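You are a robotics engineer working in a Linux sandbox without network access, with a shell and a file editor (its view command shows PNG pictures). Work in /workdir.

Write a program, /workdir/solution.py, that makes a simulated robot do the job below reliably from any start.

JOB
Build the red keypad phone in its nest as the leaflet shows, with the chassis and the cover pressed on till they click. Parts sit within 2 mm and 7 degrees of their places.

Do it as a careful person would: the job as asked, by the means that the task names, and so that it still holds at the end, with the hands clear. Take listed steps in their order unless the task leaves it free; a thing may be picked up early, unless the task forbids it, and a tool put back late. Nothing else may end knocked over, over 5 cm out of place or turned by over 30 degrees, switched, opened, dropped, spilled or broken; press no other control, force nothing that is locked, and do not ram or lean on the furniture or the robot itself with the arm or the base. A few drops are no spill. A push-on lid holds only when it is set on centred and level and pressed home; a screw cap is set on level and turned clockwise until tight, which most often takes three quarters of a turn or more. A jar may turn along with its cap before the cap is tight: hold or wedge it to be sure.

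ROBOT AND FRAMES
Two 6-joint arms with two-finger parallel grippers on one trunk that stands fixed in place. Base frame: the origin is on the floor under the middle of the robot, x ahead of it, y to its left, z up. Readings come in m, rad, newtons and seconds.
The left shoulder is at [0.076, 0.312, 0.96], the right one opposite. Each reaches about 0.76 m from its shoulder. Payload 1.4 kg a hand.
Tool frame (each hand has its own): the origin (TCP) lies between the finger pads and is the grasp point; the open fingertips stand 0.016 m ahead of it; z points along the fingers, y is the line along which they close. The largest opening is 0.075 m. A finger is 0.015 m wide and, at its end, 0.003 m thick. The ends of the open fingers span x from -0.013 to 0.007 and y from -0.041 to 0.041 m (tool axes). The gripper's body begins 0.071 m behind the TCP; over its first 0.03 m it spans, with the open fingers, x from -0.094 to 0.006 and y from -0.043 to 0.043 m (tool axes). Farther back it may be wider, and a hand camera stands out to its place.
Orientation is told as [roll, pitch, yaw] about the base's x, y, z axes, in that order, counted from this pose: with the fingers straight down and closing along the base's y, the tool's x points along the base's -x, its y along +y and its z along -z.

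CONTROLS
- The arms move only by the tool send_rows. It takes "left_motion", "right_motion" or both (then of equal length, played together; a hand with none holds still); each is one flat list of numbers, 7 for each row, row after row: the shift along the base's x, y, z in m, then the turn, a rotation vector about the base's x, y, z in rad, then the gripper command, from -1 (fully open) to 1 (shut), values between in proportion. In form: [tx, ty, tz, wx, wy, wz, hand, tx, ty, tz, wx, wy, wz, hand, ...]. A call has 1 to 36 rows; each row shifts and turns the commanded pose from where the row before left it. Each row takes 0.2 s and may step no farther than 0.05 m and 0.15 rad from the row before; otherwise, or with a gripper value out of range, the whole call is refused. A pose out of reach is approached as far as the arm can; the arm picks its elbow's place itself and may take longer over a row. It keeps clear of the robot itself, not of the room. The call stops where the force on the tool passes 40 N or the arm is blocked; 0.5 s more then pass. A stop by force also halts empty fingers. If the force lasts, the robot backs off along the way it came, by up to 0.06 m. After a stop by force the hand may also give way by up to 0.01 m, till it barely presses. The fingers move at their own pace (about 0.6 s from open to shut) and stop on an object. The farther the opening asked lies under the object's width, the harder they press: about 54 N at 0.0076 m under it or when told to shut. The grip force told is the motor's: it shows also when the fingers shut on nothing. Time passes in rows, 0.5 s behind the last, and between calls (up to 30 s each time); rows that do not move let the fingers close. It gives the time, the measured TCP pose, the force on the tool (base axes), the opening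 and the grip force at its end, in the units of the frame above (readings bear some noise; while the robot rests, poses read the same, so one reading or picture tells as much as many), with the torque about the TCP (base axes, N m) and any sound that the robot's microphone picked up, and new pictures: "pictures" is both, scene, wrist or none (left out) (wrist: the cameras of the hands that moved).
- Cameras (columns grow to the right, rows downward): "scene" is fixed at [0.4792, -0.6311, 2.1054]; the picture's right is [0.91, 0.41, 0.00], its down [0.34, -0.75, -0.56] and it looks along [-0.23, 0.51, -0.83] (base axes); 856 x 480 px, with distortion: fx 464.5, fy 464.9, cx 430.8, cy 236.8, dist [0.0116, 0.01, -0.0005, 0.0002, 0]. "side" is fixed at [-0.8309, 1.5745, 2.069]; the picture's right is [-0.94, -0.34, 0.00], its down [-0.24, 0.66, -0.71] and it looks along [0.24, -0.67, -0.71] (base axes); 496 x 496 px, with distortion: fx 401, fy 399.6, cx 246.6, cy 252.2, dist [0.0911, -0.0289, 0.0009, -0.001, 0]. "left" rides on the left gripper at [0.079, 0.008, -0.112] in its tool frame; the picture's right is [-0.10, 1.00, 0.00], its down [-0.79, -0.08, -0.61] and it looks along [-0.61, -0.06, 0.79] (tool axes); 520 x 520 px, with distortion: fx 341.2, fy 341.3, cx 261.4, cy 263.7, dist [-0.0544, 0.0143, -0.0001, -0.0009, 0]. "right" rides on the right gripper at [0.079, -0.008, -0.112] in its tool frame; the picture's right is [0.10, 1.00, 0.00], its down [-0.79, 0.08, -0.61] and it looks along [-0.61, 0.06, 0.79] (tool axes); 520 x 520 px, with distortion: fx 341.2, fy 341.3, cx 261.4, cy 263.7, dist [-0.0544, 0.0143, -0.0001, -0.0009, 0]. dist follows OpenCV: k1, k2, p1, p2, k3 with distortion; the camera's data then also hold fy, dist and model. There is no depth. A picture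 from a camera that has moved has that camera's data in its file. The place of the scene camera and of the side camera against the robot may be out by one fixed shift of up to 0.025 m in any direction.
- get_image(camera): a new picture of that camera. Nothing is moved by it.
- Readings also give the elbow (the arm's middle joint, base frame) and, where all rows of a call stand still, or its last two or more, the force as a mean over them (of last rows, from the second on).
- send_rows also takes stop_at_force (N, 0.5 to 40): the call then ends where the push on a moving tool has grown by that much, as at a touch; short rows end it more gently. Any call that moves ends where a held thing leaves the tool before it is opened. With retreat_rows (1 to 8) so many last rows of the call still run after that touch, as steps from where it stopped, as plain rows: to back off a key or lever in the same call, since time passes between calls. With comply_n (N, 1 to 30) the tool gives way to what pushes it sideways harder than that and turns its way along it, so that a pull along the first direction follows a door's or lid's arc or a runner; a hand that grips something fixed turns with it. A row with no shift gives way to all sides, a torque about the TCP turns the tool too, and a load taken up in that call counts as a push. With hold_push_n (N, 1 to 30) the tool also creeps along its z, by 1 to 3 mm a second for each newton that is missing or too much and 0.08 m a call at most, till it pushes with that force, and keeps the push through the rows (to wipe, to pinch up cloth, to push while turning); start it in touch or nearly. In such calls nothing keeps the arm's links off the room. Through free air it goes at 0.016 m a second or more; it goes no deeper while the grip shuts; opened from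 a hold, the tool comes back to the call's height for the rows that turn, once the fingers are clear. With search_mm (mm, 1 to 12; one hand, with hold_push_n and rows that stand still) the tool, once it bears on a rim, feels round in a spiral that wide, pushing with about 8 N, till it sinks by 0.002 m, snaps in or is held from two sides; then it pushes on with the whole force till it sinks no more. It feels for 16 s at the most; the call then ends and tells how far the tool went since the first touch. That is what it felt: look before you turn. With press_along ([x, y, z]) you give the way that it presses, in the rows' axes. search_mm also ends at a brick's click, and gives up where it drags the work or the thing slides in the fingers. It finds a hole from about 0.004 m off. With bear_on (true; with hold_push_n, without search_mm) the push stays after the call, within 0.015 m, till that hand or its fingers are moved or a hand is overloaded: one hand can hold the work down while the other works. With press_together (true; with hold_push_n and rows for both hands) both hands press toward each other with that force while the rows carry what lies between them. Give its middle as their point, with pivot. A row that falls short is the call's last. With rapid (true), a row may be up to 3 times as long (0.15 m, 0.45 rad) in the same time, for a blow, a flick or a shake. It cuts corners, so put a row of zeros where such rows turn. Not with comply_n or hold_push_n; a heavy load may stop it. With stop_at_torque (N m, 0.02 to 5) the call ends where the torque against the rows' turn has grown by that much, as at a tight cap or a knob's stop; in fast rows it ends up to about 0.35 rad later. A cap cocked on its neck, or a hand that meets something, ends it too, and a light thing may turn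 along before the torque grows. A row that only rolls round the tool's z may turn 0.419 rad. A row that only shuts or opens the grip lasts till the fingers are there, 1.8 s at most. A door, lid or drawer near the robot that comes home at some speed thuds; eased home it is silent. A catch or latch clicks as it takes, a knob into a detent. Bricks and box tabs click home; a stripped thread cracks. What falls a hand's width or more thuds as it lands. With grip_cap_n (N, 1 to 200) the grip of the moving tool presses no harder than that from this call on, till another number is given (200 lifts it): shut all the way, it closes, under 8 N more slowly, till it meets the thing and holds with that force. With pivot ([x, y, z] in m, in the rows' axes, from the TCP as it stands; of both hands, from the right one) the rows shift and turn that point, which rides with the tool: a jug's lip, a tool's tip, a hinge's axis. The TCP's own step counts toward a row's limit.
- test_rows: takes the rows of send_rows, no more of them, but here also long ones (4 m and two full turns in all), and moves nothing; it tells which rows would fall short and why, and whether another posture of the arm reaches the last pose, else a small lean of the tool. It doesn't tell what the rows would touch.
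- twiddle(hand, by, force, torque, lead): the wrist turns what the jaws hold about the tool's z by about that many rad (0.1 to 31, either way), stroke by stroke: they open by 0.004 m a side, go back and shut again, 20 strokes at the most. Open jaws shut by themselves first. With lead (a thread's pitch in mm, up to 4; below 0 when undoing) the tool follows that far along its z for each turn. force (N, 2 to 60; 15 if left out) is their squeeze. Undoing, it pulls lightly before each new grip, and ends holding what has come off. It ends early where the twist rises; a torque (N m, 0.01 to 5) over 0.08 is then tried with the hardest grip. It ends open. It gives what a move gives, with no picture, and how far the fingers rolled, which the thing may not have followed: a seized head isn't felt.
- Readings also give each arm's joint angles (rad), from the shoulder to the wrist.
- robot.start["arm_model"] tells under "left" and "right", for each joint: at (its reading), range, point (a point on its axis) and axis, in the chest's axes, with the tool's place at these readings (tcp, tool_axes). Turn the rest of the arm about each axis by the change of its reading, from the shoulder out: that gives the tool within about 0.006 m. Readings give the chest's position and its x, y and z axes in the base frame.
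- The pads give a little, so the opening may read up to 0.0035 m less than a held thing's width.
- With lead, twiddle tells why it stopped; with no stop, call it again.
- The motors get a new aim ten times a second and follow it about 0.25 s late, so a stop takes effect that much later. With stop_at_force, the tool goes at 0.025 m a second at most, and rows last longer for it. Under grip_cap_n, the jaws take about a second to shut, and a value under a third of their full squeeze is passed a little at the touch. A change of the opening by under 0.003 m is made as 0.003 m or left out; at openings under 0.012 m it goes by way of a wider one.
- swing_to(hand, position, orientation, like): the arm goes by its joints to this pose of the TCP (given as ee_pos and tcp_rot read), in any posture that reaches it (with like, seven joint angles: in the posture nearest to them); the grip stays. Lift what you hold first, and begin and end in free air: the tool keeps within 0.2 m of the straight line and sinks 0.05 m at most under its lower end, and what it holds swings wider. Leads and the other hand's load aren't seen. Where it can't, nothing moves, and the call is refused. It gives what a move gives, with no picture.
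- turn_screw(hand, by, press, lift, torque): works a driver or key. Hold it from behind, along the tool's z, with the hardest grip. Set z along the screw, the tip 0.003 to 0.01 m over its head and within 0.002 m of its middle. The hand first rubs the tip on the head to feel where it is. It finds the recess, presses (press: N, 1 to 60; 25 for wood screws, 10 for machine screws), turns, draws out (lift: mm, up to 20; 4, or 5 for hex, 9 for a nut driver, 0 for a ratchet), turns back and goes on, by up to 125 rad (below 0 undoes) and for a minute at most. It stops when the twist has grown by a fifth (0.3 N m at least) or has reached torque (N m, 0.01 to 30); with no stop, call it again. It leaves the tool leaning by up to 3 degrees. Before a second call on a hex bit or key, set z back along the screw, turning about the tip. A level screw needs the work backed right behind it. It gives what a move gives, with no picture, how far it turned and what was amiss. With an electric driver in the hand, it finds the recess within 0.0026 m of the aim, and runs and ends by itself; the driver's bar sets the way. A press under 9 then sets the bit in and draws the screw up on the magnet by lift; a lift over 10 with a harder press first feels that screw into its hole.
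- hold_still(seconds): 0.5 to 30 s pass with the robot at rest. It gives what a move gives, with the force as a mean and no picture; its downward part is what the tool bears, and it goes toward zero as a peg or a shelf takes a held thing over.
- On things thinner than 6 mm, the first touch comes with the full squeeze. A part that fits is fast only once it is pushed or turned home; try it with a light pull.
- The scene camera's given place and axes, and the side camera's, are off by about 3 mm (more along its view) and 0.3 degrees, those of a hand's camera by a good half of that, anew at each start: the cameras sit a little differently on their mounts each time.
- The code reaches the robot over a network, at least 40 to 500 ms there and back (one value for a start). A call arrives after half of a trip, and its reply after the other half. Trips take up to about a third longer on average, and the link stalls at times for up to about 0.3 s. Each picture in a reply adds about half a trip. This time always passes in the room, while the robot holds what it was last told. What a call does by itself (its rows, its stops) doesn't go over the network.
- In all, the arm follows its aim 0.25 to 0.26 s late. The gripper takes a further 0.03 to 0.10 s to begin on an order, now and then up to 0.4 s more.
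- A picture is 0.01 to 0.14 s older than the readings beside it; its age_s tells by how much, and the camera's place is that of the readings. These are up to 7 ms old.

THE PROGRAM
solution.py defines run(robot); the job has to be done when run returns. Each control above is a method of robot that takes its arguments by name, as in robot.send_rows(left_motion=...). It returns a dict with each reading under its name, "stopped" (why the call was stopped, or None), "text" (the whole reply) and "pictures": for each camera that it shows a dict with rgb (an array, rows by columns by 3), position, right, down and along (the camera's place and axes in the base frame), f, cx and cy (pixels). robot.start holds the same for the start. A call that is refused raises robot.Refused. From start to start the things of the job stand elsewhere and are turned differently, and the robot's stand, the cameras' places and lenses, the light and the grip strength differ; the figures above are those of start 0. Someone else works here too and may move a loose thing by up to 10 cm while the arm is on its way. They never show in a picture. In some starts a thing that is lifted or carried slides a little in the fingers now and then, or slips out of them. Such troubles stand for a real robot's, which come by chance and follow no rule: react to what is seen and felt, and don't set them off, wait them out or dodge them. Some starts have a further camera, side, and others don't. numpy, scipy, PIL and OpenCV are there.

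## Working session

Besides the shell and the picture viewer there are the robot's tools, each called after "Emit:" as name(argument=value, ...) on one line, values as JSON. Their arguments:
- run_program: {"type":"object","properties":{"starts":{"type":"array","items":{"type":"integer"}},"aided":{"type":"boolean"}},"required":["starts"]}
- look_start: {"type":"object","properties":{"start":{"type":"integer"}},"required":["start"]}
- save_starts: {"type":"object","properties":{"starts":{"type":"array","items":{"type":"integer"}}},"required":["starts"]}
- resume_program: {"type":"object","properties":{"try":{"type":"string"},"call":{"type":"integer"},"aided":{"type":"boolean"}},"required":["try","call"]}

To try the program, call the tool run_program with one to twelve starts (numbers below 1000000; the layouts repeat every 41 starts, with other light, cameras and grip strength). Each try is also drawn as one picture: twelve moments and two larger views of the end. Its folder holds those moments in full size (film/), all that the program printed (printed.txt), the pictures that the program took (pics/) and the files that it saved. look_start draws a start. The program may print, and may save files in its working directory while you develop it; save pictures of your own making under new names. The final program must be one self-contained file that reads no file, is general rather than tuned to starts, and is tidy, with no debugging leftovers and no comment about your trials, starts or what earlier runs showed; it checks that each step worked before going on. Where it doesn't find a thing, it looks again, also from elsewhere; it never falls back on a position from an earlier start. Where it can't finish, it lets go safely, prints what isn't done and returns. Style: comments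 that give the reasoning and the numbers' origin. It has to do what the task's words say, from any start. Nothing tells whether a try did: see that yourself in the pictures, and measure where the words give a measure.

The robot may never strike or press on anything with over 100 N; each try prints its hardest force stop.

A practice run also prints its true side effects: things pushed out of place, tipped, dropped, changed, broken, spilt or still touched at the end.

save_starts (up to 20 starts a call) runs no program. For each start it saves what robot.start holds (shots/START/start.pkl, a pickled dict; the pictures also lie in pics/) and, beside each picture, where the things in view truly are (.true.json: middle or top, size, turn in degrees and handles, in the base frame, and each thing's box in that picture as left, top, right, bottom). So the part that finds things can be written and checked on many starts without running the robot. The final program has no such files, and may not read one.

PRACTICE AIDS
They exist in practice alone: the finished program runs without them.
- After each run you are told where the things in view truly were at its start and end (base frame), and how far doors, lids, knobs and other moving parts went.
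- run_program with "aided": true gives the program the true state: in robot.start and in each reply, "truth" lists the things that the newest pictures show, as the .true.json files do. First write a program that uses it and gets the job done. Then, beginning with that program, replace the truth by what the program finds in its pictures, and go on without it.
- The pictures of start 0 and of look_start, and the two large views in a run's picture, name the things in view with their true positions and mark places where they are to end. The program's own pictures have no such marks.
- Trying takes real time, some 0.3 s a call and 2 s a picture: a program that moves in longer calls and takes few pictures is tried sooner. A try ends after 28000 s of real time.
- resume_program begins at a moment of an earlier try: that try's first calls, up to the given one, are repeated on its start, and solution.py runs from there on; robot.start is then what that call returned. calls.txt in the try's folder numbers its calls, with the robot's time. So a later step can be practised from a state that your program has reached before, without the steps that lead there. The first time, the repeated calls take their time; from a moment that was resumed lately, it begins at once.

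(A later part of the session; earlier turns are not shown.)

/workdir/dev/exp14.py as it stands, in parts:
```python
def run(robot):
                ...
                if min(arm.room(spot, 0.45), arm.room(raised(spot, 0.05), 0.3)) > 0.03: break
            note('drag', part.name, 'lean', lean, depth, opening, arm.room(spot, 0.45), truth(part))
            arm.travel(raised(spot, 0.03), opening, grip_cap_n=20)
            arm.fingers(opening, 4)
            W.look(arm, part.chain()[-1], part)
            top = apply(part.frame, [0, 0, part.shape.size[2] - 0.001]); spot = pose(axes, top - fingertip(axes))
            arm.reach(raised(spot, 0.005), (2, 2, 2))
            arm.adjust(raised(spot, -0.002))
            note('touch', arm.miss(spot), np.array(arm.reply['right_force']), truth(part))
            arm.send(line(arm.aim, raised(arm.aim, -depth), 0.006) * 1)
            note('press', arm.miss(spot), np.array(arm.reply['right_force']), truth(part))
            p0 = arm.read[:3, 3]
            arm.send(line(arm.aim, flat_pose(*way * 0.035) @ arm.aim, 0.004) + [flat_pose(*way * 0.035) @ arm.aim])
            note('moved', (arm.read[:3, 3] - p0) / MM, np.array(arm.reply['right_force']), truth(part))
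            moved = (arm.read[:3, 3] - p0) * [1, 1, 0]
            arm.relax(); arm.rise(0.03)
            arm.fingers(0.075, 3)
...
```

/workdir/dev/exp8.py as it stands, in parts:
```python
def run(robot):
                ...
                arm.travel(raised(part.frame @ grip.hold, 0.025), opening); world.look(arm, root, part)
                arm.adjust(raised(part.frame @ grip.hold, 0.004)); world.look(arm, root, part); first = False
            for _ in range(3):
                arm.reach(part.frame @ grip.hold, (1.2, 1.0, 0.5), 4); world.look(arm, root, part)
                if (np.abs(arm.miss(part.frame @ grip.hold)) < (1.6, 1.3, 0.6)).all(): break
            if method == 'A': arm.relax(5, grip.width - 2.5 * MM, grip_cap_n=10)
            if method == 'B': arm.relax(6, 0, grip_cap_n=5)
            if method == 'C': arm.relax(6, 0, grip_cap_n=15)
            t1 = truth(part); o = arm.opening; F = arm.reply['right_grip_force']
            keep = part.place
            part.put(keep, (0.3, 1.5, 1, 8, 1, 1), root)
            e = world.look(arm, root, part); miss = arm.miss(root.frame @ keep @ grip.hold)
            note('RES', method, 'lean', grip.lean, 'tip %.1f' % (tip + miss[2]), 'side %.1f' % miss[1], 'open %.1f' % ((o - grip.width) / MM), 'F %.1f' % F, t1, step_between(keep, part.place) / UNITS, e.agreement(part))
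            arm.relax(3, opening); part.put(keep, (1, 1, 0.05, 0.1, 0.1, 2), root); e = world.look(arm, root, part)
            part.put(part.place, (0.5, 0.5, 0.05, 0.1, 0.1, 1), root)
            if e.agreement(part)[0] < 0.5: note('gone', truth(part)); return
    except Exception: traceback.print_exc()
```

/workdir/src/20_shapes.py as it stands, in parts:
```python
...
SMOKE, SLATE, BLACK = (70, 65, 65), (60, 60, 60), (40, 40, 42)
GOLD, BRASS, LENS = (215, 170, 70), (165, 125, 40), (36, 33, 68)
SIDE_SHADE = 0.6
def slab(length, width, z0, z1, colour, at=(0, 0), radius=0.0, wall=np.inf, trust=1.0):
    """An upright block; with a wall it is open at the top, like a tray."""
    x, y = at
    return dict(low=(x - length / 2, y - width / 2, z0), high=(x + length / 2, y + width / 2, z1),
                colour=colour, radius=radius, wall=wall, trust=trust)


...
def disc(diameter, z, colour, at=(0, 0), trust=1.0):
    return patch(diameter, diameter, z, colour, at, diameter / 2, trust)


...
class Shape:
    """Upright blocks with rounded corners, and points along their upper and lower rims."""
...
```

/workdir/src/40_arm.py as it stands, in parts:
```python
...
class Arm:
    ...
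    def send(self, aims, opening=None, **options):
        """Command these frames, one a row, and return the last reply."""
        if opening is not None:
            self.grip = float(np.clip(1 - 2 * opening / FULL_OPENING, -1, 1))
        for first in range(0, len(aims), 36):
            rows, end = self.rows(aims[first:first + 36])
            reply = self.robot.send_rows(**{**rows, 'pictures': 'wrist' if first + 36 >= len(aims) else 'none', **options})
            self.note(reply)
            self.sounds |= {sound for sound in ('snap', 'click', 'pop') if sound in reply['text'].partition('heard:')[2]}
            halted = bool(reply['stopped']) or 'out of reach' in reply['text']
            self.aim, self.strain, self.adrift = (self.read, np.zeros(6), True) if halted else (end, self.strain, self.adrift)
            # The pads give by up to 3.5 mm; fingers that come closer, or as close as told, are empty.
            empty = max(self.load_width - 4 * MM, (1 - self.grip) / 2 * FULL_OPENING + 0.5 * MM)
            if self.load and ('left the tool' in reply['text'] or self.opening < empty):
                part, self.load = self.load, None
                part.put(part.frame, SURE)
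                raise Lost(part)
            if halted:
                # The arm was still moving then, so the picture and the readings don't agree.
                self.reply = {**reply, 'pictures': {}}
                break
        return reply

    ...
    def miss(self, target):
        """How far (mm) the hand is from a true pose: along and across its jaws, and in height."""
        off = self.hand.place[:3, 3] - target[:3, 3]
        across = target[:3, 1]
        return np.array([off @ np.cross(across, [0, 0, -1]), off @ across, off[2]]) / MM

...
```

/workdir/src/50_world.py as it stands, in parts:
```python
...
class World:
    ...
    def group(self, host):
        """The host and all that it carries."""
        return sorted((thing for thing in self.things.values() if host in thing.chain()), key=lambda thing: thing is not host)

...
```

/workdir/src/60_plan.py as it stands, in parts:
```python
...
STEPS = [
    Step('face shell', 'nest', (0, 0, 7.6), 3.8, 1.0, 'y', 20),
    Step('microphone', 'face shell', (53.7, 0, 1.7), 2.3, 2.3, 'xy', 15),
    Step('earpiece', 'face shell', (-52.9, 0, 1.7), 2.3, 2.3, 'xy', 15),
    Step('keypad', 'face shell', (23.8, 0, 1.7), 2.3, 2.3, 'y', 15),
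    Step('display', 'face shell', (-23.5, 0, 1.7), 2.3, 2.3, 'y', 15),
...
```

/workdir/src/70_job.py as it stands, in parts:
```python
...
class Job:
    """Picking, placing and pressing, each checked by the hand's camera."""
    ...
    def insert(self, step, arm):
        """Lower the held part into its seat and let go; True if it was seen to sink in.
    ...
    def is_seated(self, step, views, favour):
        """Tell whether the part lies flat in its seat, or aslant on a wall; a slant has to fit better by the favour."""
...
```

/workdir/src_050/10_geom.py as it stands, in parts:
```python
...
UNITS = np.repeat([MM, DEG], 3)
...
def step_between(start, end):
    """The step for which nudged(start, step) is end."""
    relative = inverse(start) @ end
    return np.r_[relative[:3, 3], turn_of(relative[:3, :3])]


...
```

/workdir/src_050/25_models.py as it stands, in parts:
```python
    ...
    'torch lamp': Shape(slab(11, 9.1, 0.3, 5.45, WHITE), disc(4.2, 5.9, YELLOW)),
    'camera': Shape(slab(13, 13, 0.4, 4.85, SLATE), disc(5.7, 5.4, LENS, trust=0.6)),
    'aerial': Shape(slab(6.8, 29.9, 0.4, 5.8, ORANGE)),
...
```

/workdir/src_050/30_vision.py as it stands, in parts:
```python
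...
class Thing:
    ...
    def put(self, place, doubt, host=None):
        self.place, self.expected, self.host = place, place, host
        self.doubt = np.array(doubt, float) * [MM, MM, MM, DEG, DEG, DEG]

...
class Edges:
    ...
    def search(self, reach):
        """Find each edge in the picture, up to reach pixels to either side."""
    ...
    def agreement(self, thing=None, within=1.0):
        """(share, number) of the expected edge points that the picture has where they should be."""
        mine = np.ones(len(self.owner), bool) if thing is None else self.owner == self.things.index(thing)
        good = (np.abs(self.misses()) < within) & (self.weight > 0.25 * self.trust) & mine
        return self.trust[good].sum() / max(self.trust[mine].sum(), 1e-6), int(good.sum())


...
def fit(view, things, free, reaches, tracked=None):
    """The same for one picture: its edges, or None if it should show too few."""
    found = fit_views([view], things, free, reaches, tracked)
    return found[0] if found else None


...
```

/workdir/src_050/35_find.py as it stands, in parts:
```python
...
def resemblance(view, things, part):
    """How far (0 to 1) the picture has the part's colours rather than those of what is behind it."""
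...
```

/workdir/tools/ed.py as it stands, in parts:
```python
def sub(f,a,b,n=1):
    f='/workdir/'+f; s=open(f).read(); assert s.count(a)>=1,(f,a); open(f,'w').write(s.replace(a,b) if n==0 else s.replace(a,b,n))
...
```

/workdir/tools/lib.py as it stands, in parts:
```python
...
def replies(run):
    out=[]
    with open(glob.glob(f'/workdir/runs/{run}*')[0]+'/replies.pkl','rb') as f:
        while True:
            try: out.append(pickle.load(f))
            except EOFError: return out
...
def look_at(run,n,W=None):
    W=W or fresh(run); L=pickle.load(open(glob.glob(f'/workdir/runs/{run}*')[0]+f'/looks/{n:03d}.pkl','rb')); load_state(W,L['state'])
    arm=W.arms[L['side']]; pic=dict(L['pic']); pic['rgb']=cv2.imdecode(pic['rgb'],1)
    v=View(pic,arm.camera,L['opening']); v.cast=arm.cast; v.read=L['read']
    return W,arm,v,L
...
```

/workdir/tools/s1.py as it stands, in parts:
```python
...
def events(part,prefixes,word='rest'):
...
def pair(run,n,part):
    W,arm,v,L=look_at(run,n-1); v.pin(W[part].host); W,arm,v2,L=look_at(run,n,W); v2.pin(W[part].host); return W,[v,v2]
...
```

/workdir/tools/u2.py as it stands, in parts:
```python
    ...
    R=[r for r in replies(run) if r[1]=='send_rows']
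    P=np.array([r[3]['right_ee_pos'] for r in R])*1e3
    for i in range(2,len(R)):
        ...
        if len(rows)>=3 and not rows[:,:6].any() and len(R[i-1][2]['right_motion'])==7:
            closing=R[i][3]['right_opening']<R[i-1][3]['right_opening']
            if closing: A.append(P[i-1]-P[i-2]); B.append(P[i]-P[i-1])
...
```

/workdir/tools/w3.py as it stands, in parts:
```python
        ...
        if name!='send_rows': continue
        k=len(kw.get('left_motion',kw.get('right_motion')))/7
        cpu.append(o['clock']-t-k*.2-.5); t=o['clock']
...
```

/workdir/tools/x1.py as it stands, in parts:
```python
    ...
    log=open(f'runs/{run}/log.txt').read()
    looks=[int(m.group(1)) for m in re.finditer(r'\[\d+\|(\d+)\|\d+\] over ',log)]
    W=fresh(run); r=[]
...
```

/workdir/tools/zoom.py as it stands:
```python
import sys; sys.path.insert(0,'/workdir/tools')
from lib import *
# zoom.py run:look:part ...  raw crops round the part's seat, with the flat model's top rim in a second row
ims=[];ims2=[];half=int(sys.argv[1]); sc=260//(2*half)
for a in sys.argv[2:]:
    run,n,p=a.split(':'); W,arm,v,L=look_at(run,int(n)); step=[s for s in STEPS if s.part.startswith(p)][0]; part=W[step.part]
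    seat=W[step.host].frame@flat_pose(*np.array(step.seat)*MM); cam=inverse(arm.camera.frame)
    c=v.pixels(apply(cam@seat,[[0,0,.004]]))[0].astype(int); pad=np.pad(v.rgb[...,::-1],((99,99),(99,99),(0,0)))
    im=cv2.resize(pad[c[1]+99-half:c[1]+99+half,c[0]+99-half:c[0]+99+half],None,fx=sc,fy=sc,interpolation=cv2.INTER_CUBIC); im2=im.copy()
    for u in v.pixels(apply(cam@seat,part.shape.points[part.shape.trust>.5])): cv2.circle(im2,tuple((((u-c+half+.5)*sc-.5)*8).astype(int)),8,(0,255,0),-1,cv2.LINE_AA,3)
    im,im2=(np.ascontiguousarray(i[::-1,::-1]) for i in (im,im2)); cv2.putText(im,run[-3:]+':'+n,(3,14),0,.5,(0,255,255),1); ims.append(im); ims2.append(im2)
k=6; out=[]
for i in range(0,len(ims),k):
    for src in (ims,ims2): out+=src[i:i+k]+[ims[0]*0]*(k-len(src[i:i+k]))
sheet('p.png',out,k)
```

View /workdir/view/p.png

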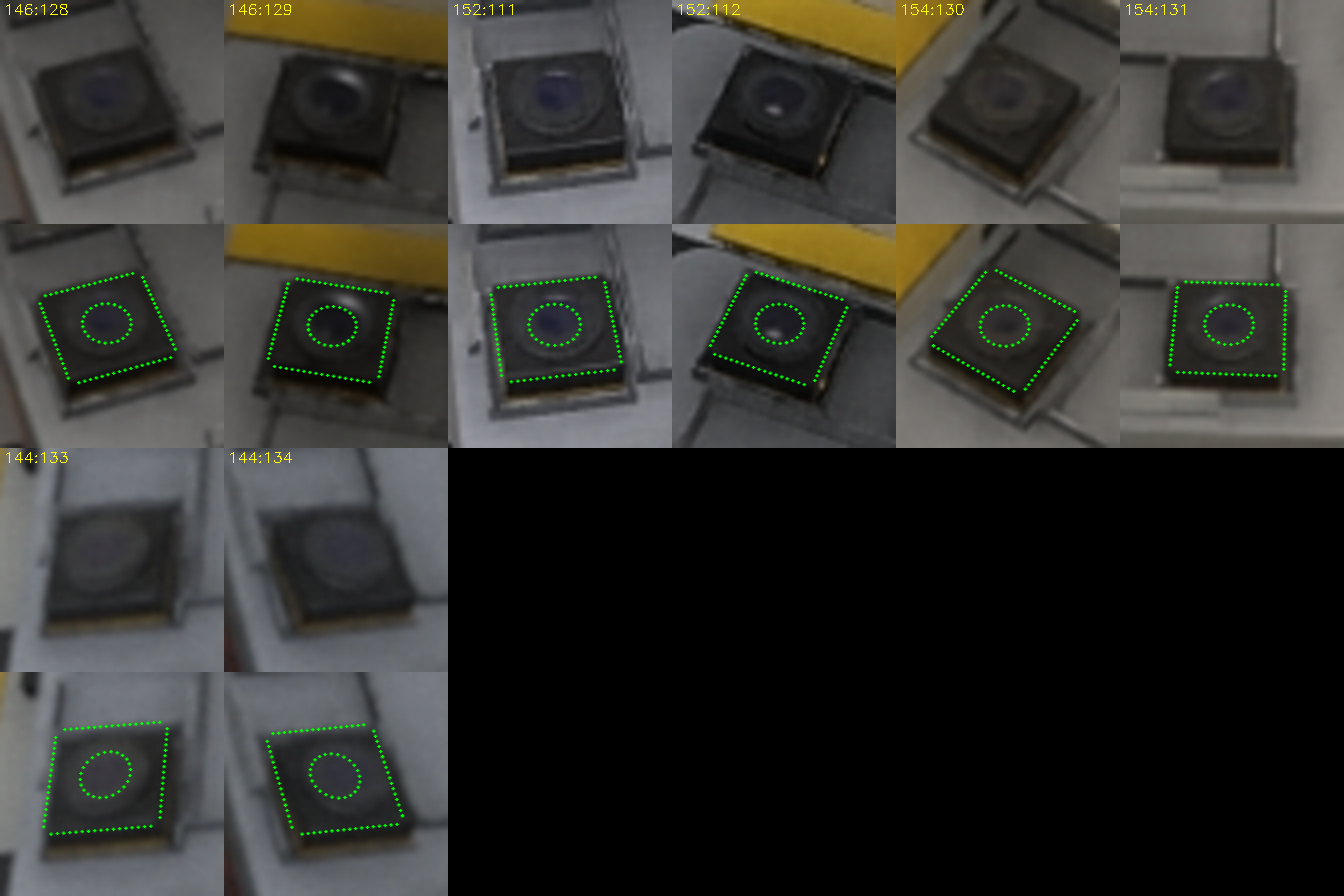

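```bash
cd /workdir && ls -t tools | head -40 | tr '\n' ' '; grep -l is_seated tools/*.py; cat $(grep -l is_seated tools/*.py | head -1) | head -50
```

```text
rise.py names.py rise2.py inhand4.py inhand.py inhand3.py inhand2.py sl.py ch.py zoom.py rest.py verdict.py trace.py calls.py top.py x2.py s5.py x1.py s4.py s3.py s1.py s2.py pv.py r1.py j3.py j2.py j1.py tc.py th.py w4.py w2.py w3.py w1.py q.py d4.py d3.py nests.pkl nests.py ed.py u3.pkl tools/s1.py
tools/s5.py
tools/t1.py
tools/t3.py
# offline is_seated: s1.py PART run-prefix...
import sys; sys.path.insert(0,'/workdir/tools')
import lib; from lib import *
import re
FOOT={'face shell':8,'main board':14,'chassis':13,'test card':22,'battery cover':20}
def events(part,prefixes,word='rest'):
    for f in sorted(sum([glob.glob(f'/workdir/runs/{a}*/log.txt') for a in prefixes],[])):
        step=None
        for l in open(f):
            m=re.search(r'=== step (\d+) (.*)',l)
            if m: step=m.group(2); i=int(m.group(1))
            m=re.match(r'\[\d+\|(\d+)\S*\] '+word+r' .*?(T\[(\S+) (\S+) (\S+) y(\S+) t(\d+)\])?$',l.strip())
            if m and step==part:
                ok=m.group(2) and int(m.group(7))==0 and int(m.group(5))==FOOT.get(step,9 if i<6 else 19)
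                yield f.split('/')[-2],int(m.group(1)),ok,m.group(2)
def pair(run,n,part):
    W,arm,v,L=look_at(run,n-1); v.pin(W[part].host); W,arm,v2,L=look_at(run,n,W); v2.pin(W[part].host); return W,[v,v2]
if __name__=='__main__':
    part=sys.argv[1]; st=[s for s in STEPS if s.part==part][0]
    for run,n,ok,T in events(part,sys.argv[2:]):
        W,views=pair(run,n,part); j=Job.__new__(Job); j.world=W; out=[]
        lib.note=lambda *a: out.append(a)
        try: r=j.is_seated(st,views,False)
        except Lost: r='lost'
        a=out[-1]; print(run[4:],n,'ok' if ok else 'NOT',r,*[np.round(x,1) if not isinstance(x,str) else x for x in a[1:]],T)
```

```bash
cd /workdir && cat > tools/cam.py <<'E'
import sys; sys.path.insert(0,'/workdir/tools')
import lib; from lib import *
from s1 import events,pair
part='camera'; st=[s for s in STEPS if s.part==part][0]
V={'now':lambda:Shape(slab(13,13,0.4,4.85,SLATE),disc(5.7,5.4,LENS,trust=0.6)),
   'nolens':lambda:Shape(slab(13,13,0.4,4.85,SLATE)),
   'black':lambda:Shape(slab(13,13,0.4,4.85,BLACK)),
   'base':lambda:Shape(slab(13,13,1.2,4.85,BLACK),slab(13,13,0.2,1.2,BRASS,trust=0)),
   'b4.5':lambda:Shape(slab(13,13,1.2,4.5,BLACK),slab(13,13,0.2,1.2,BRASS,trust=0))}
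ev=[e for e in events(part,['040','048','050']) if e[3] and int(e[3].split()[-1][1:-1])<30 and e[3].split()[2]=='19']
data=[(e,pair(e[0],e[1],part)) for e in ev]
for name in sys.argv[1:]:
    rows=[]
    for e,(W,views) in data:
        W[part].shape=V[name](); j=Job.__new__(Job); j.world=W; out=[]; lib.note=lambda *a: out.append(a)
        try: r=j.is_seated(st,views,0.05)
        except Lost: r='lost'
        t=out[-1][4]; rows.append((e[2],r,t[0]-t[1:].max(),t[0],out[-1][5]))
    good=[r for r in rows if r[0]]
    print(name,len(good),'false',sum(r[1]!=True for r in good),'margin',np.percentile([r[2] for r in good],[5,25,50]),'share',np.median([r[3] for r in good]).round(1),'alike',np.min([r[4] for r in good]).round(2),'| aslant',[(r[1],round(r[2],1)) for r in rows if not r[0]],flush=True)
E
(python tools/cam.py now nolens black > /tmp/c1.txt 2>&1 &) ; python tools/cam.py base b4.5 > /tmp/c2.txt 2>&1; sleep 25; cat /tmp/c1.txt /tmp/c2.txt
```

```text
now 36 false 14 margin [-1.01 -0.22  0.27] share 6.4 alike 0.68 | aslant [(True, np.float64(0.5)), (False, np.float64(-0.4))]
nolens 36 false 16 margin [-1.52 -0.67  0.2 ] share 7.3 alike 0.76 | aslant [(False, np.float64(-0.2)), (False, np.float64(-0.8))]
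base 36 false 8 margin [-0.97  0.06  0.81] share 8.7 alike 0.55 | aslant [(False, np.float64(-0.6)), (False, np.float64(-0.3))]
b4.5 36 false 20 margin [-1.15 -0.54 -0.12] share 8.0 alike 0.55 | aslant [(False, np.float64(-2.2)), (False, np.float64(-0.3))]
```

```bash
cd /workdir && python - <<'E'
s=open('tools/cam.py').read()
s=s.replace("ev=[e","""for n in sys.argv[1:]:
    if ',' in n:
        w,z0,z1=map(float,n.split(',')); V[n]=lambda w=w,z0=z0,z1=z1:Shape(slab(w,w,z0,z1,BLACK),slab(w,w,0.2,z0,BRASS,trust=0))
ev=[e""")
open('tools/cam.py','w').write(s)
E
(python tools/cam.py 13,1.2,5.1 13,1.2,5.4 13.3,1.2,5.1 > /tmp/c1.txt 2>&1 &) ; python tools/cam.py 13,1.6,5.1 13,0.9,5.1 12.7,1.2,5.1 > /tmp/c2.txt 2>&1; sleep 5; cat /tmp/c1.txt /tmp/c2.txt | sed 's/np.float64//g'
```

```text
13,1.2,5.1 36 false 7 margin [-0.8   0.19  1.11] share 8.9 alike 0.55 | aslant [(False, (-0.6)), (False, (-0.1))]
13,1.2,5.4 36 false 3 margin [-0.04  0.74  1.41] share 8.9 alike 0.55 | aslant [(False, (-0.3)), (False, (-1.6))]
13.3,1.2,5.1 36 false 3 margin [-0.27  0.94  1.53] share 9.1 alike 0.56 | aslant [(False, (-0.1)), (False, (-0.4))]
13,1.6,5.1 36 false 4 margin [-0.42  0.31  1.43] share 9.1 alike 0.55 | aslant [(False, (-0.5)), (True, (0.3))]
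13,0.9,5.1 36 false 5 margin [-0.31  0.43  1.14] share 8.9 alike 0.55 | aslant [(False, (-0.6)), (True, (0.9))]
12.7,1.2,5.1 36 false 13 margin [-0.74 -0.22  0.24] share 8.0 alike 0.55 | aslant [(False, (-0.9)), (False, (-0.8))]
```

```bash
cd /workdir && (python tools/cam.py 13.25,1.3,5.3 > /tmp/c1.txt 2>&1 &) ; python - <<'E'
import sys; sys.path.insert(0,'tools')
import lib; from lib import *
from s1 import events
for word in ('pick','hover'):
  res={'old':[], 'new':[]}
  ev=list(events('camera',['050'],word))
  import re
  ev=[]
  for f in sorted(glob.glob('/workdir/runs/050*/log.txt')):
    txt=open(f).read()
    if '=== step 9' not in txt: continue
    seg=txt.split('=== step 9')[1].split('=== step')[0]
    m=re.findall(r'\[\d+\|(\d+)\|\d+\] '+word,seg)
    ev.append((f.split('/')[-2],int(m[2 if word=='pick' else 0])))
  for run,n in ev:
    for k,sh in (('old',None),('new',Shape(slab(13.25,13.25,1.3,5.3,BLACK),slab(13.25,13.25,0.2,1.3,BRASS,trust=0)))):
        W,arm,v,L=look_at(run,n); p=W['camera']
        if sh: p.shape=sh
        p.put(p.place,(0.7,0.7,0.05 if word=='pick' else 0.3,0.1,0.1,2),p.host); p0=p.place
        e=fit(v,W.known,[p],(3.01,2.5,2),[p])
        res[k].append([e.agreement(p)[0] if e else 0,*(step_between(p0,p.place)/UNITS)[:3],resemblance(v,W.known,p)])
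  for k in res: print(word,k,np.mean(res[k],0),np.std(res[k],0),np.min(res[k],0)[[0,4]])
E
sleep 20; cat /tmp/c1.txt | sed 's/np.float64//g'
```

```text
pick old [0.8  0.01 0.03 0.   0.96] [0.04 0.01 0.03 0.   0.02] [0.72 0.93]
pick new [ 0.94 -0.01 -0.36 -0.    0.97] [0.07 0.21 0.21 0.   0.01] [0.8  0.95]
hover old [ 0.35 -0.02  0.03  0.    0.92] [0.2  0.09 0.07 0.01 0.05] [0.   0.83]
hover new [ 0.45 -0.   -0.18 -0.02  0.98] [0.44 0.01 0.22 0.03 0.04] [0.   0.84]
```

```bash
cd /workdir && cat /tmp/c1.txt | sed 's/np.float64//g'; cat > /tmp/e.py <<'E'
from ed import *
sub('src/25_models.py',"Shape(slab(13, 13, 0.4, 4.85, SLATE), disc(5.7, 5.4, LENS, trust=0.6))","Shape(slab(13.3, 13.3, 1.2, 5.1, BLACK), slab(13.3, 13.3, 0.2, 1.2, BRASS, trust=0))")
sub('src/20_shapes.py',"GOLD, BRASS, LENS = (215, 170, 70), (165, 125, 40), (36, 33, 68)","GOLD, BRASS = (215, 170, 70), (165, 125, 40)")
E
PYTHONPATH=tools:$PYTHONPATH python /tmp/e.py; grep -n LENS src/*.py; python tools/zoom.py 24 048_start137:23:microphone 048_start137:24:microphone 048_start142:30:microphone 048_start142:31:microphone 050_start147:23:microphone 050_start147:24:microphone 2>&1 | tail -3; grep -h -m3 -E '\] rest' runs/050_start147/log.txt | cut -c1-60
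```

```text
[76|17|144] rest  [ 0.4 -0.3 -0.0  0.1 -0.1  0.0] lift -0.01
[106|26|195] rest  [-0.2  0.1  0.1  0.1  1.7 -0.3] lift 0.23
[152|35|261] rest  [ 0.2  0.1  0.1  0.2 -1.6  0.3] lift 0.24
```

```bash
cd /workdir && cat > tools/st.py <<'E'
import re,glob,collections,numpy as np,sys
S=collections.defaultdict(list)
for f in sum([glob.glob(f'/workdir/runs/{a}*/log.txt') for a in sys.argv[1:]],[]):
    part=None; first=False
    for l in open(f):
        m=re.search(r'=== step \d+ (.*)',l)
        if m: part=m.group(1)
        if '] down ' in l or '] hover' in l: first=True
        if '] rest ' in l and 'T[' in l and first:
            first=False
            nums=lambda s:[float(x) for x in re.findall(r'-?\d+\.?\d*',s)]
            b=re.findall(r'\[([^\]]*)\]',l); sc=nums(b[2]); T=nums(b[3]); miss=nums(b[1])
            S[part].append((T[4],sc[0],sc[0]-max(sc[1:]),miss[2]))
for p,r in S.items():
    r=np.array(r); g=r[r[:,0]<1]
    print(p.ljust(16),len(r),'aslant',(r[:,0]>=2).sum(),'share',np.percentile(g[:,1],[5,50]).round(1),'margin',np.percentile(g[:,2],[5,25,50]).round(1),'z',np.median(g[:,3]).round(2),'bad margins',r[r[:,0]>=2,2].round(1))
E
python tools/st.py 048 050
```

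```text
face shell       26 aslant 3 share [7.5 9.2] margin [-1.8 -0.3  0.1] z 0.1 bad margins [-1.9 -0.1  0.2]
microphone       24 aslant 3 share [7.7 8.4] margin [1.3 1.7 2. ] z 0.0 bad margins [0.5 1.7 0.2]
earpiece         22 aslant 1 share [7.6 9.1] margin [0.4 1.2 1.8] z 0.1 bad margins [-0.8]
keypad           21 aslant 0 share [ 8.7 10.4] margin [0.4 0.5 1.3] z -0.2 bad margins []
display          22 aslant 0 share [8.8 9.4] margin [0.4 0.5 0.8] z -0.2 bad margins []
main board       22 aslant 0 share [9.2 9.9] margin [0.3 0.4 0.9] z 0.0 bad margins []
chassis          28 aslant 8 share [5.9 6.8] margin [0.1 0.5 0.6] z -0.2 bad margins [ 0.2  1.5 -0.2  0.4 -0.1  1.3  1.4  0.5]
vibration motor  19 aslant 1 share [7.3 8.7] margin [1.  1.4 2.1] z 0.2 bad margins [-2.2]
torch lamp       19 aslant 1 share [ 9.4 10.3] margin [3.3 3.7 3.9] z 0.3 bad margins [-0.1]
camera           21 aslant 1 share [4.6 6.8] margin [-1.1  0.   0.6] z 0.4 bad margins [0.6]
aerial           18 aslant 0 share [ 8.7 10. ] margin [1.7 1.9 2.2] z 0.0 bad margins []
loudspeaker      18 aslant 0 share [8.6 9.9] margin [1.2 1.8 2.4] z 0.15 bad margins []
test card        16 aslant 2 share [7.8 9.1] margin [0.  0.2 0.5] z -0.1 bad margins [ 0.1 -0.1]
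small battery    16 aslant 2 share [8.2 9.4] margin [0.2 0.7 1. ] z 0.2 bad margins [0.6 1.1]
battery cover    18 aslant 0 share [6.6 7.9] margin [0.5 1.2 1.6] z -1.0 bad margins []
```

```bash
cd /workdir && cat /tmp/c1.txt; cat > tools/s6.py <<'E'
import sys; sys.path.insert(0,'/workdir/tools')
import lib; from lib import *
from s1 import events,pair
for part in sys.argv[1:]:
    st=[s for s in STEPS if s.part==part][0]; rows=[]
    ev=[e for e in events(part,['040','048','050']) if e[3] and int(e[3].split()[-1][1:-1])<30 and e[3].split()[2] in('19','9')]
    for e in ev:
        try: W,views=pair(e[0],e[1],part)
        except Exception as x: continue
        if W[part].host is not W[st.host]: continue
        j=Job.__new__(Job); j.world=W; out=[]; lib.note=lambda *a: out.append(a)
        try: r=j.is_seated(st,views,0.0)
        except Lost: r='lost'
        t=out[-1][4]; rows.append((e[2],r,float(t[0]-t[1:].max()),e[0][:3]+e[0][9:],e[1],e[3].split()[-1]))
    good=[r for r in rows if r[0]]
    print(part,len(good),'false',sum(r[1]!=True for r in good),'margins',np.sort([r[2] for r in good])[:8].round(1),'| aslant',[(r[1],round(r[2],1),*r[3:]) for r in rows if not r[0]],flush=True)
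E
(python tools/s6.py microphone 'torch lamp' > /tmp/c1.txt 2>&1 &) ; python tools/s6.py earpiece 'vibration motor' > /tmp/c2.txt 2>&1; sleep 8; cat /tmp/c1.txt /tmp/c2.txt
```

```text
13.25,1.3,5.3 36 false 3 margin [-0.72  1.05  1.52] share 9.1 alike 0.56 | aslant [(False, np.float64(-1.5)), (True, np.float64(0.6))]
microphone 33 false 2 margins [-0.8 -0.1  0.2  0.4  0.4  0.6  0.7  0.7] | aslant [(False, -1.6, '04098', 32, 't18]'), (True, 0.2, '048137', 24, 't11]'), (False, -1.3, '048142', 31, 't18]')]
torch lamp 28 false 0 margins [1.8 2.1 2.2 2.2 2.2 2.2 2.3 2.4] | aslant [(False, -1.5, '048142', 113, 't14]')]
earpiece 34 false 2 margins [-0.3 -0.2 -0.   0.1  0.2  0.2  0.2  0.2] | aslant [(False, -3.1, '04089', 39, 't16]'), (False, -3.0, '04098', 47, 't17]'), (False, -2.3, '048142', 40, 't15]')]
vibration motor 36 false 9 margins [-1.8 -0.6 -0.4 -0.3 -0.2 -0.2 -0.2 -0.1] | aslant [(False, -3.7, '048144', 95, 't19]')]
```

```bash
cd /workdir && cat > tools/steps.py <<'E'
import re,glob,collections,numpy as np,sys
for f in sorted(sum([glob.glob(f'/workdir/runs/{a}*/log.txt') for a in sys.argv[1:]],[])):
    txt=open(f).read(); segs=re.split(r'(?m)^\[\d+\|\d+\|(\d+)\] === step \d+ .*$',txt); out=[]
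    for i in range(1,len(segs)-2,2):
        s=segs[i+1]; c=lambda w:len(re.findall(r'\] +'+w,s))
        out.append(f"{int(segs[i+2])-int(segs[i])}"+''.join(f'{k}{c(w)}' for k,w,n in (('h','held',1),('d','down',1),('r','ramp',0),('T','TROUBLE',0),('w','weak',0),('s','suspect',0)) if c(w)>n))
    print(f.split('/')[-2][9:],' '.join(o.ljust(7) for o in out), re.findall(r'\|(\d+)\]',txt)[-1])
E
python tools/steps.py 050; grep -h -E '\] held' runs/050*/log.txt | awk '{gsub(/[\[\]]/," "); print $5}' | python -c "
import sys,numpy as np
z=np.array([float(x) for x in sys.stdin]); print(len(z),np.percentile(z,[2,10,25,50,75,90,98]))"
```

```text
146 129h2   114h2   89      134h2   83      86      128     136d4   69      2309
147 113d2   51      66      102d2   64      75      244d2w1 93h2    140h3   125d2   65      70      87      68      172w1   1566
149 110d2   59      87h2    65T1w1  82h2    131h2T1w1 239h3T1w1 238h2d3 149h2   201h2d3 67      157h3   98      131     412h3d2r1T1w1s1 2258
150 649h7d7r6w8 76h2    69      59      63      76      119     125h2   144h2   143h2   64      129h2   145     74      156     2118
151 97      85      79h2    79      87h2    125d2   308h2d2 193h2d2 185h4   336h3r1T2w4 84      87      124h2T1w1 124h3   139     2164
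152 91      65      63      60      64      88      148T1w2 62      124h2d2 124r1   77h2    72      159h3   87      155d2   1471
154 86      48      51      60      94d2    127T2w2 112     135h3   114h2   156h2d2 73      138h2   2508
155 83      84h2    56      59      64      77      124w1   159h2d4 58      64      72      84      78      64      174w1   1332
156 112     93      139h3   82      84      91      135     149h2   216h4   149h2   80      187h3   3160
157 126d2   51      58      49      58      78      116     59      61      152h3d3 62      81      139h3   61      250w2   1435
159 90      85d2    220d6   66      65      109T1w1s1 1863
160 133h2w1 100h2   888
270 [-2.862 -0.8    0.     0.6    1.3    2.2    3.262]
```

```bash
cd /workdir && f(){ awk "/=== step $2 /,/=== step $(($2+1)) /" runs/050_start$1/log.txt | grep -v -E 'make out|  at |stir|push' | sed -E 's/slid \[[^]]*\]//' | cut -c1-150 | head -$3; }; f 151 9 32; echo; f 154 5 12; echo; f 152 6 12;
```

```text
[640|133|1270] === step 9 camera
[643|133|1283] grip right 90 25 staged
[644|134|1289] pick  [-0.9 -0.2 30.1] (0.78 55) 0.92
[646|135|1292] pick  [0.5 0.3 5.1] (0.78 55) 0.92
[657|136|1308] pick  [-0.1  1.1  0.7] (0.78 55) 0.93
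[658|137|1311] held  [-0.1  0.3  0.5  0.1  0.1  0.0] slant 0 (0.61 30) opening -0.80 11.60 T[609 -166 10 y-101 t0]
[660|138|1321] stage [ 1.8  2.3  1.7  0.5 -0.3 -0.4] T[362 11 21 y-30 t1]
[664|139|1328] staged [-1.2  0.7 -0.0  0.0 -0.0 -0.9] (0.66 37) T[360 14 0 y-30 t0]
[666|139|1335] grip left 90 0 direct
[667|140|1342] pick  [-8.0  0.0 27.3] (0 0) 0.15
[667|140|1342] TROUBLE the camera is not where it was T[294 70 0 y-30 t0]
[670|142|1352]    weak look camera None
[672|144|1356]    weak look camera None
[674|146|1361]    weak look camera None
[676|146|1361] grip left 0 0 staged
[677|147|1368] pick  [-5.5  2.8 27.0] (0.9 72) 0.96
[679|148|1372] pick  [1.6 1.7 9.0] (0.89 71) 0.97
[687|149|1384]    weak look left mat None
[687|149|1384] TROUBLE the left mat is not where it was T[294 70 0 y-30 t0]
[692|149|1398] grip right 180 0 staged
[693|150|1405] pick  [  2.3 -13.3  33.4] (0.74 44) 0.95
[695|151|1409] pick  [-1.4 -0.7  4.6] (0.31 31) 0.98
[703|152|1422] pick  [-0.8 -0.1  4.2] (0.3 31) 0.98
[704|153|1428] held  [ 1.5 -0.1 -4.0 -0.4  0.4  1.0] slant 0 (0.34 21) opening -0.80 11.50 T[294 70 0 y-30 t2]
[706|154|1438] stage [ 2.5  0.8 -2.5 -0.3 -0.1 -0.2] T[360 12 25 y-60 t2]
[707|154|1440] stage [-0.9  0.6 -3.5  0.1 -0.2  0.0] T[360 12 25 y-60 t2]
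[711|155|1446] staged [ 4.1 -0.5 -0.0 -0.0 -0.0 -0.2] (0.84 65) T[361 8 0 y-61 t0]
[713|155|1454] grip left 90 0 direct
[714|156|1461] pick  [-0.7 -0.9 30.6] (0.79 53) 0.94
[716|157|1465] pick  [ 0.7 -0.4  4.9] (0.76 54) 0.96
[729|158|1483] pick  [1.3 0.6 0.1] (0.78 57) 0.96
[730|159|1486] held  [-0.0  1.3  0.2  0.1 -0.4  0.3] slant 0 (0.54 20) opening -0.80 19.40 T[360 9 0 y-60 t1]

[201|53|368] === step 5 main board
[203|55|381] rest  [-0.5  0.2  0.2 -0.7 -0.1 -0.8] lift 0.20 [7.0 6.3 5.0 5.4 5.5] 0.84 T[434 56 9 y-89 t0]
[203|55|381] rest  [-0.1 -0.3 -0.1  0.2  0.5 -0.1] lift -0.05 [6.7 3.5 4.7 4.5 6.3] 0.74 T[433 163 9 y-90 t0]
[203|55|381] rest  [ 0.4 -0.1 -0.2  0.1  0.0  0.0] lift -0.16 [10.3  9.8  9.8  9.8  9.8] 0.88 T[434 86 9 y-90 t0]
[203|55|381] rest  [ 0.1 -0.1 -0.1  0.5 -0.1  0.2] lift -0.08 [8.5 7.5 7.7 7.0 6.8] 0.85 T[434 133 9 y-90 t0]
[204|55|381] grip left 0 -5 direct
[205|56|406] pick  [-1.0  0.9 26.8] (0.97 267) 0.76
[207|57|409]    weak look left mat None
[207|57|409] TROUBLE the left mat is not where it was T[401 342 10 y-113 t0]
[210|57|417] grip left 180 -5 direct
[211|58|425] pick  [ 1.7 -4.7 30.0] (0.99 260) 0.79
[213|59|427]    weak look left mat None

[245|62|463] === step 6 chassis
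[247|64|474] rest  [-0.3  0.5  0.0  0.6  0.0  0.0] lift 0.13 [10.0  9.5  9.4  9.5  9.5] 0.75 T[385 -40 14 y-90 t0]
[249|64|485] grip right 180 0 direct
[250|65|490]    weak look chassis None
[250|65|490] TROUBLE the chassis is not where it was T[230 13 0 y-147 t0]
[253|67|496]    weak look chassis None
[255|67|496] grip right 180 -5 direct
[256|68|504] pick  [ -1.1 -22.2  22.1] (0.73 279) 0.89
[258|69|508] pick  [0.8 0.2 9.8] (0.72 297) 0.93
[268|70|520] pick  [ 1.0  0.5 -0.9] (0.72 308) 0.93
[269|71|523] held  [-0.8 -0.0  0.9 -0.0  0.2 -0.0] slant 0 (0.72 295) opening -0.30 23.70 T[229 13 0 y-147 t0]
[270|72|528] over  [-5.4  1.5 19.3 -0.1  0.4  0.1]  (0.75 264) T[385 -34 29 y-90 t2]
```

```bash
cd /workdir && grep -h -B3 -A1 "left the tool" runs/040_start89/log.txt runs/050_start154/log.txt runs/050_start151/log.txt runs/050_start149/log.txt | sed -E 's/slid \[[^]]*\]//' | cut -c1-260; python - <<'E'
import sys; sys.path.insert(0,'tools')
from lib import *
for run,c in (('050_start154',678),('040_start89',1003),('050_start151',889)):
    R=replies(run)
    for n,name,kw,o in R:
        if c-1<=n<=c and name=='send_rows':
            m=np.array(kw['right_motion']).reshape(-1,7)
            print(run,n,len(m),'sum',m[:,:3].sum(0)*1000,'clock',o['clock'],o['right_ee_pos'],o['right_opening'],o['right_grip_force'],o['right_force'],o['stopped'])
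            if n==c and len(m)>3: print((np.cumsum(m[:,:3],0)*1000).round().T, (np.linalg.norm(m[:,3:6],axis=1)).round(2))
E
```

```text
[968|222|1909] held  [-0.0 -0.3  0.6  1.9  0.2 -0.2] slant 0.53 (0.79 51) opening -1.20 11.70 T[590 -308 10 y-98 t8]
[971|224|1924] hover [ 0.4 -0.2  6.9  0.8  0.5 -1.3] [ 0.4 -0.4  0.7]  T[434 12 28 y-89 t8]
[999|225|1958] hover [ 0.7  0.7  5.8 -0.3 -0.4  0.9] [-0.7 -0.7 -0.4]  T[435 12 27 y-88 t8]
[1003|225|1965]    reply: stopped in row 1 (right hand): the held thing left the tool; the commanded pose is now the measured one
[1003|225|1965] TROUBLE the test card is not where it was T[435 12 27 y-88 t8]
--
[668|162|1256] pick  [-0.5 -0.0 -1.4] (0.83 102) 0.77
[676|163|1266] pick  [-1.0 -0.3 -0.4] (0.8 98) 0.79
[677|164|1268] held  [ 2.1 -0.3  1.2 -5.2  1.3  0.1] slant 2.24 (0.99 83) opening -1.05 13.80 T[524 -199 11 y-92 t5]
[678|164|1274]    reply: stopped in row 19 (right hand): the held thing left the tool; the commanded pose is now the measured one
[678|164|1274] TROUBLE the test card is not where it was T[431 98 19 y-90 t21]
--
[877|188|1794] pick  [-0.2 -0.2  2.7] (0.92 134) 0.94
[887|189|1806] pick  [ 0.9  0.7 -0.2] (0.94 137) 0.92
[888|190|1809] held  [ 0.2 -0.2 -0.8  0.7 -0.5 -0.3] slant 0.15 (1 73) opening -1.00 13.40 T[584 -295 10 y-101 t1]
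[889|190|1810]    reply: stopped in row 3 (right hand): the held thing left the tool; the commanded pose is now the measured one
[889|190|1810] TROUBLE the test card is not where it was T[584 -295 10 y-101 t0]
--
[152|41|316] pick  [ 0.0 -0.5 -0.9] (1 190) 0.98
[153|42|320] held  [-0.2 -0.1  0.2 -0.2 -0.1 -0.1] slant 0 (1 157) opening -0.70 13.80 T[501 281 11 y-84 t0]
[154|43|325] over  [-0.5  4.1 20.7  0.7 -0.2 -0.5]  (1 157) T[438 37 30 y-90 t1]
[155|43|330]    reply: stopped in row 3 (left hand): the held thing left the tool; the commanded pose is now the measured one
[155|43|330] TROUBLE the keypad is not where it was T[438 37 30 y-90 t1]
--
[205|63|466] pick  [ 1.4 -0.6  1.4] (0.98 276) 0.80
[218|64|484] pick  [ 0.7 -0.1 -0.7] (0.98 279) 0.81
[219|65|486] held  [ 0.7 -0.1  0.6 -0.4 -0.0 -0.2] slant 0.35 (1 248) opening -0.60 14.50 T[418 314 10 y-84 t0]
[220|65|492]    reply: stopped in row 17 (left hand): the held thing left the tool; the commanded pose is now the measured one
[220|65|492] TROUBLE the main board is not where it was T[473 93 2 y-82 t15]
--
[265|80|597] pick  [0.3 2.1 8.8] (0.74 276) 0.92
[274|81|609] pick  [ 0.2 -0.4 -0.5] (0.73 272) 0.91
[275|82|612] held  [-0.4 -0.2  0.4 -0.2  0.2 -0.2] slant 0 (0.75 270) opening -0.90 26.70 T[477 -305 0 y-177 t0]
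[276|82|618]    reply: stopped in row 23 (right hand): the held thing left the tool; the commanded pose is now the measured one
[276|82|618] TROUBLE the chassis is not where it was T[457 35 8 y-109 t10]
--
[961|219|1997] pick  [-0.7  0.5 14.1] (0.88 116) 0.86
[971|220|2012] pick  [ 1.3  0.5 -0.4] (0.89 117) 0.84
[972|221|2018] held  [ 1.6 -0.1 -0.0 -0.5 -0.5 -0.3] slant 0 (0.85 99) opening -0.20 21.90 T[435 60 20 y-90 t0]
[974|221|2028]    reply: stopped in row 15 (left hand): the held thing left the tool; the commanded pose is now the measured one
[974|221|2028] TROUBLE the battery cover is not where it was T[356 79 0 y-32 t10]
050_start154 677 6 sum [0. 0. 0.] clock 1268.5 [0.5228, -0.2025, 0.7647] 0.0238 13.8 [-1.8, 0.6, -0.4] None
050_start154 678 20 sum [-92.2 311.   34. ] clock 1273.5 [0.4306, 0.1088, 0.8065] 0.0212 0.1 [0.1, -0.6, -0.1] stopped in row 19 (right hand): the held thing left the tool; the commanded pose is now the measured one
[[  0.   0.   0.   1.   1.  -1.  -3.  -7. -11. -17. -24. -32. -42. -53. -64. -78. -92. -92. -92. -92.]
 [  0.   0.   0.  21.  43.  65.  87. 109. 132. 155. 178. 200. 223. 245. 268. 290. 311. 311. 311. 311.]
 [ 14.  28.  43.  43.  43.  43.  43.  43.  43.  43.  43.  43.  43.  43.  43.  43.  43.  38.  34.  34.]] [0.   0.   0.   0.01 0.01 0.01 0.01 0.01 0.01 0.01 0.01 0.01 0.01 0.01 0.01 0.01 0.01 0.   0.   0.  ]
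040_start89 1002 1 sum [-0.2  0.1  0.2] clock 1964.4 [0.4342, 0.0155, 0.7832] 0.0136 10.2 [-5.1, -3.4, 0.5] None
040_start89 1003 1 sum [-0.6  0.5  0.9] clock 1965.3 [0.4324, 0.0179, 0.7836] 0.0115 0.2 [-1.1, -1.8, -2.0] stopped in row 1 (right hand): the held thing left the tool; the commanded pose is now the measured one
050_start151 888 6 sum [0. 0. 0.] clock 1808.8 [0.5796, -0.295, 0.7671] 0.0142 13.4 [0.3, 0.3, 0.6] None
050_start151 889 18 sum [-148.2  304.8   30.6] clock 1810.5 [0.5764, -0.2947, 0.7866] 0.0121 0.0 [-0.8, -0.2, -1.5] stopped in row 3 (right hand): the held thing left the tool; the commanded pose is now the measured one
[[   0.    0.    0.   -4.  -10.  -17.  -26.  -37.  -49.  -62.  -77.  -93. -110. -129. -148. -148. -148. -148.]
 [   0.    0.    0.   30.   59.   87.  115.  142.  169.  194.  218.  242.  264.  285.  305.  305.  305.  305.]
 [  13.   27.   40.   40.   40.   41.   41.   41.   41.   41.   41.   41.   41.   40.   40.   35.   31.   31.]] [0.   0.   0.   0.01 0.01 0.01 0.01 0.01 0.01 0.01 0.01 0.01 0.01 0.01 0.01 0.   0.   0.  ]
```

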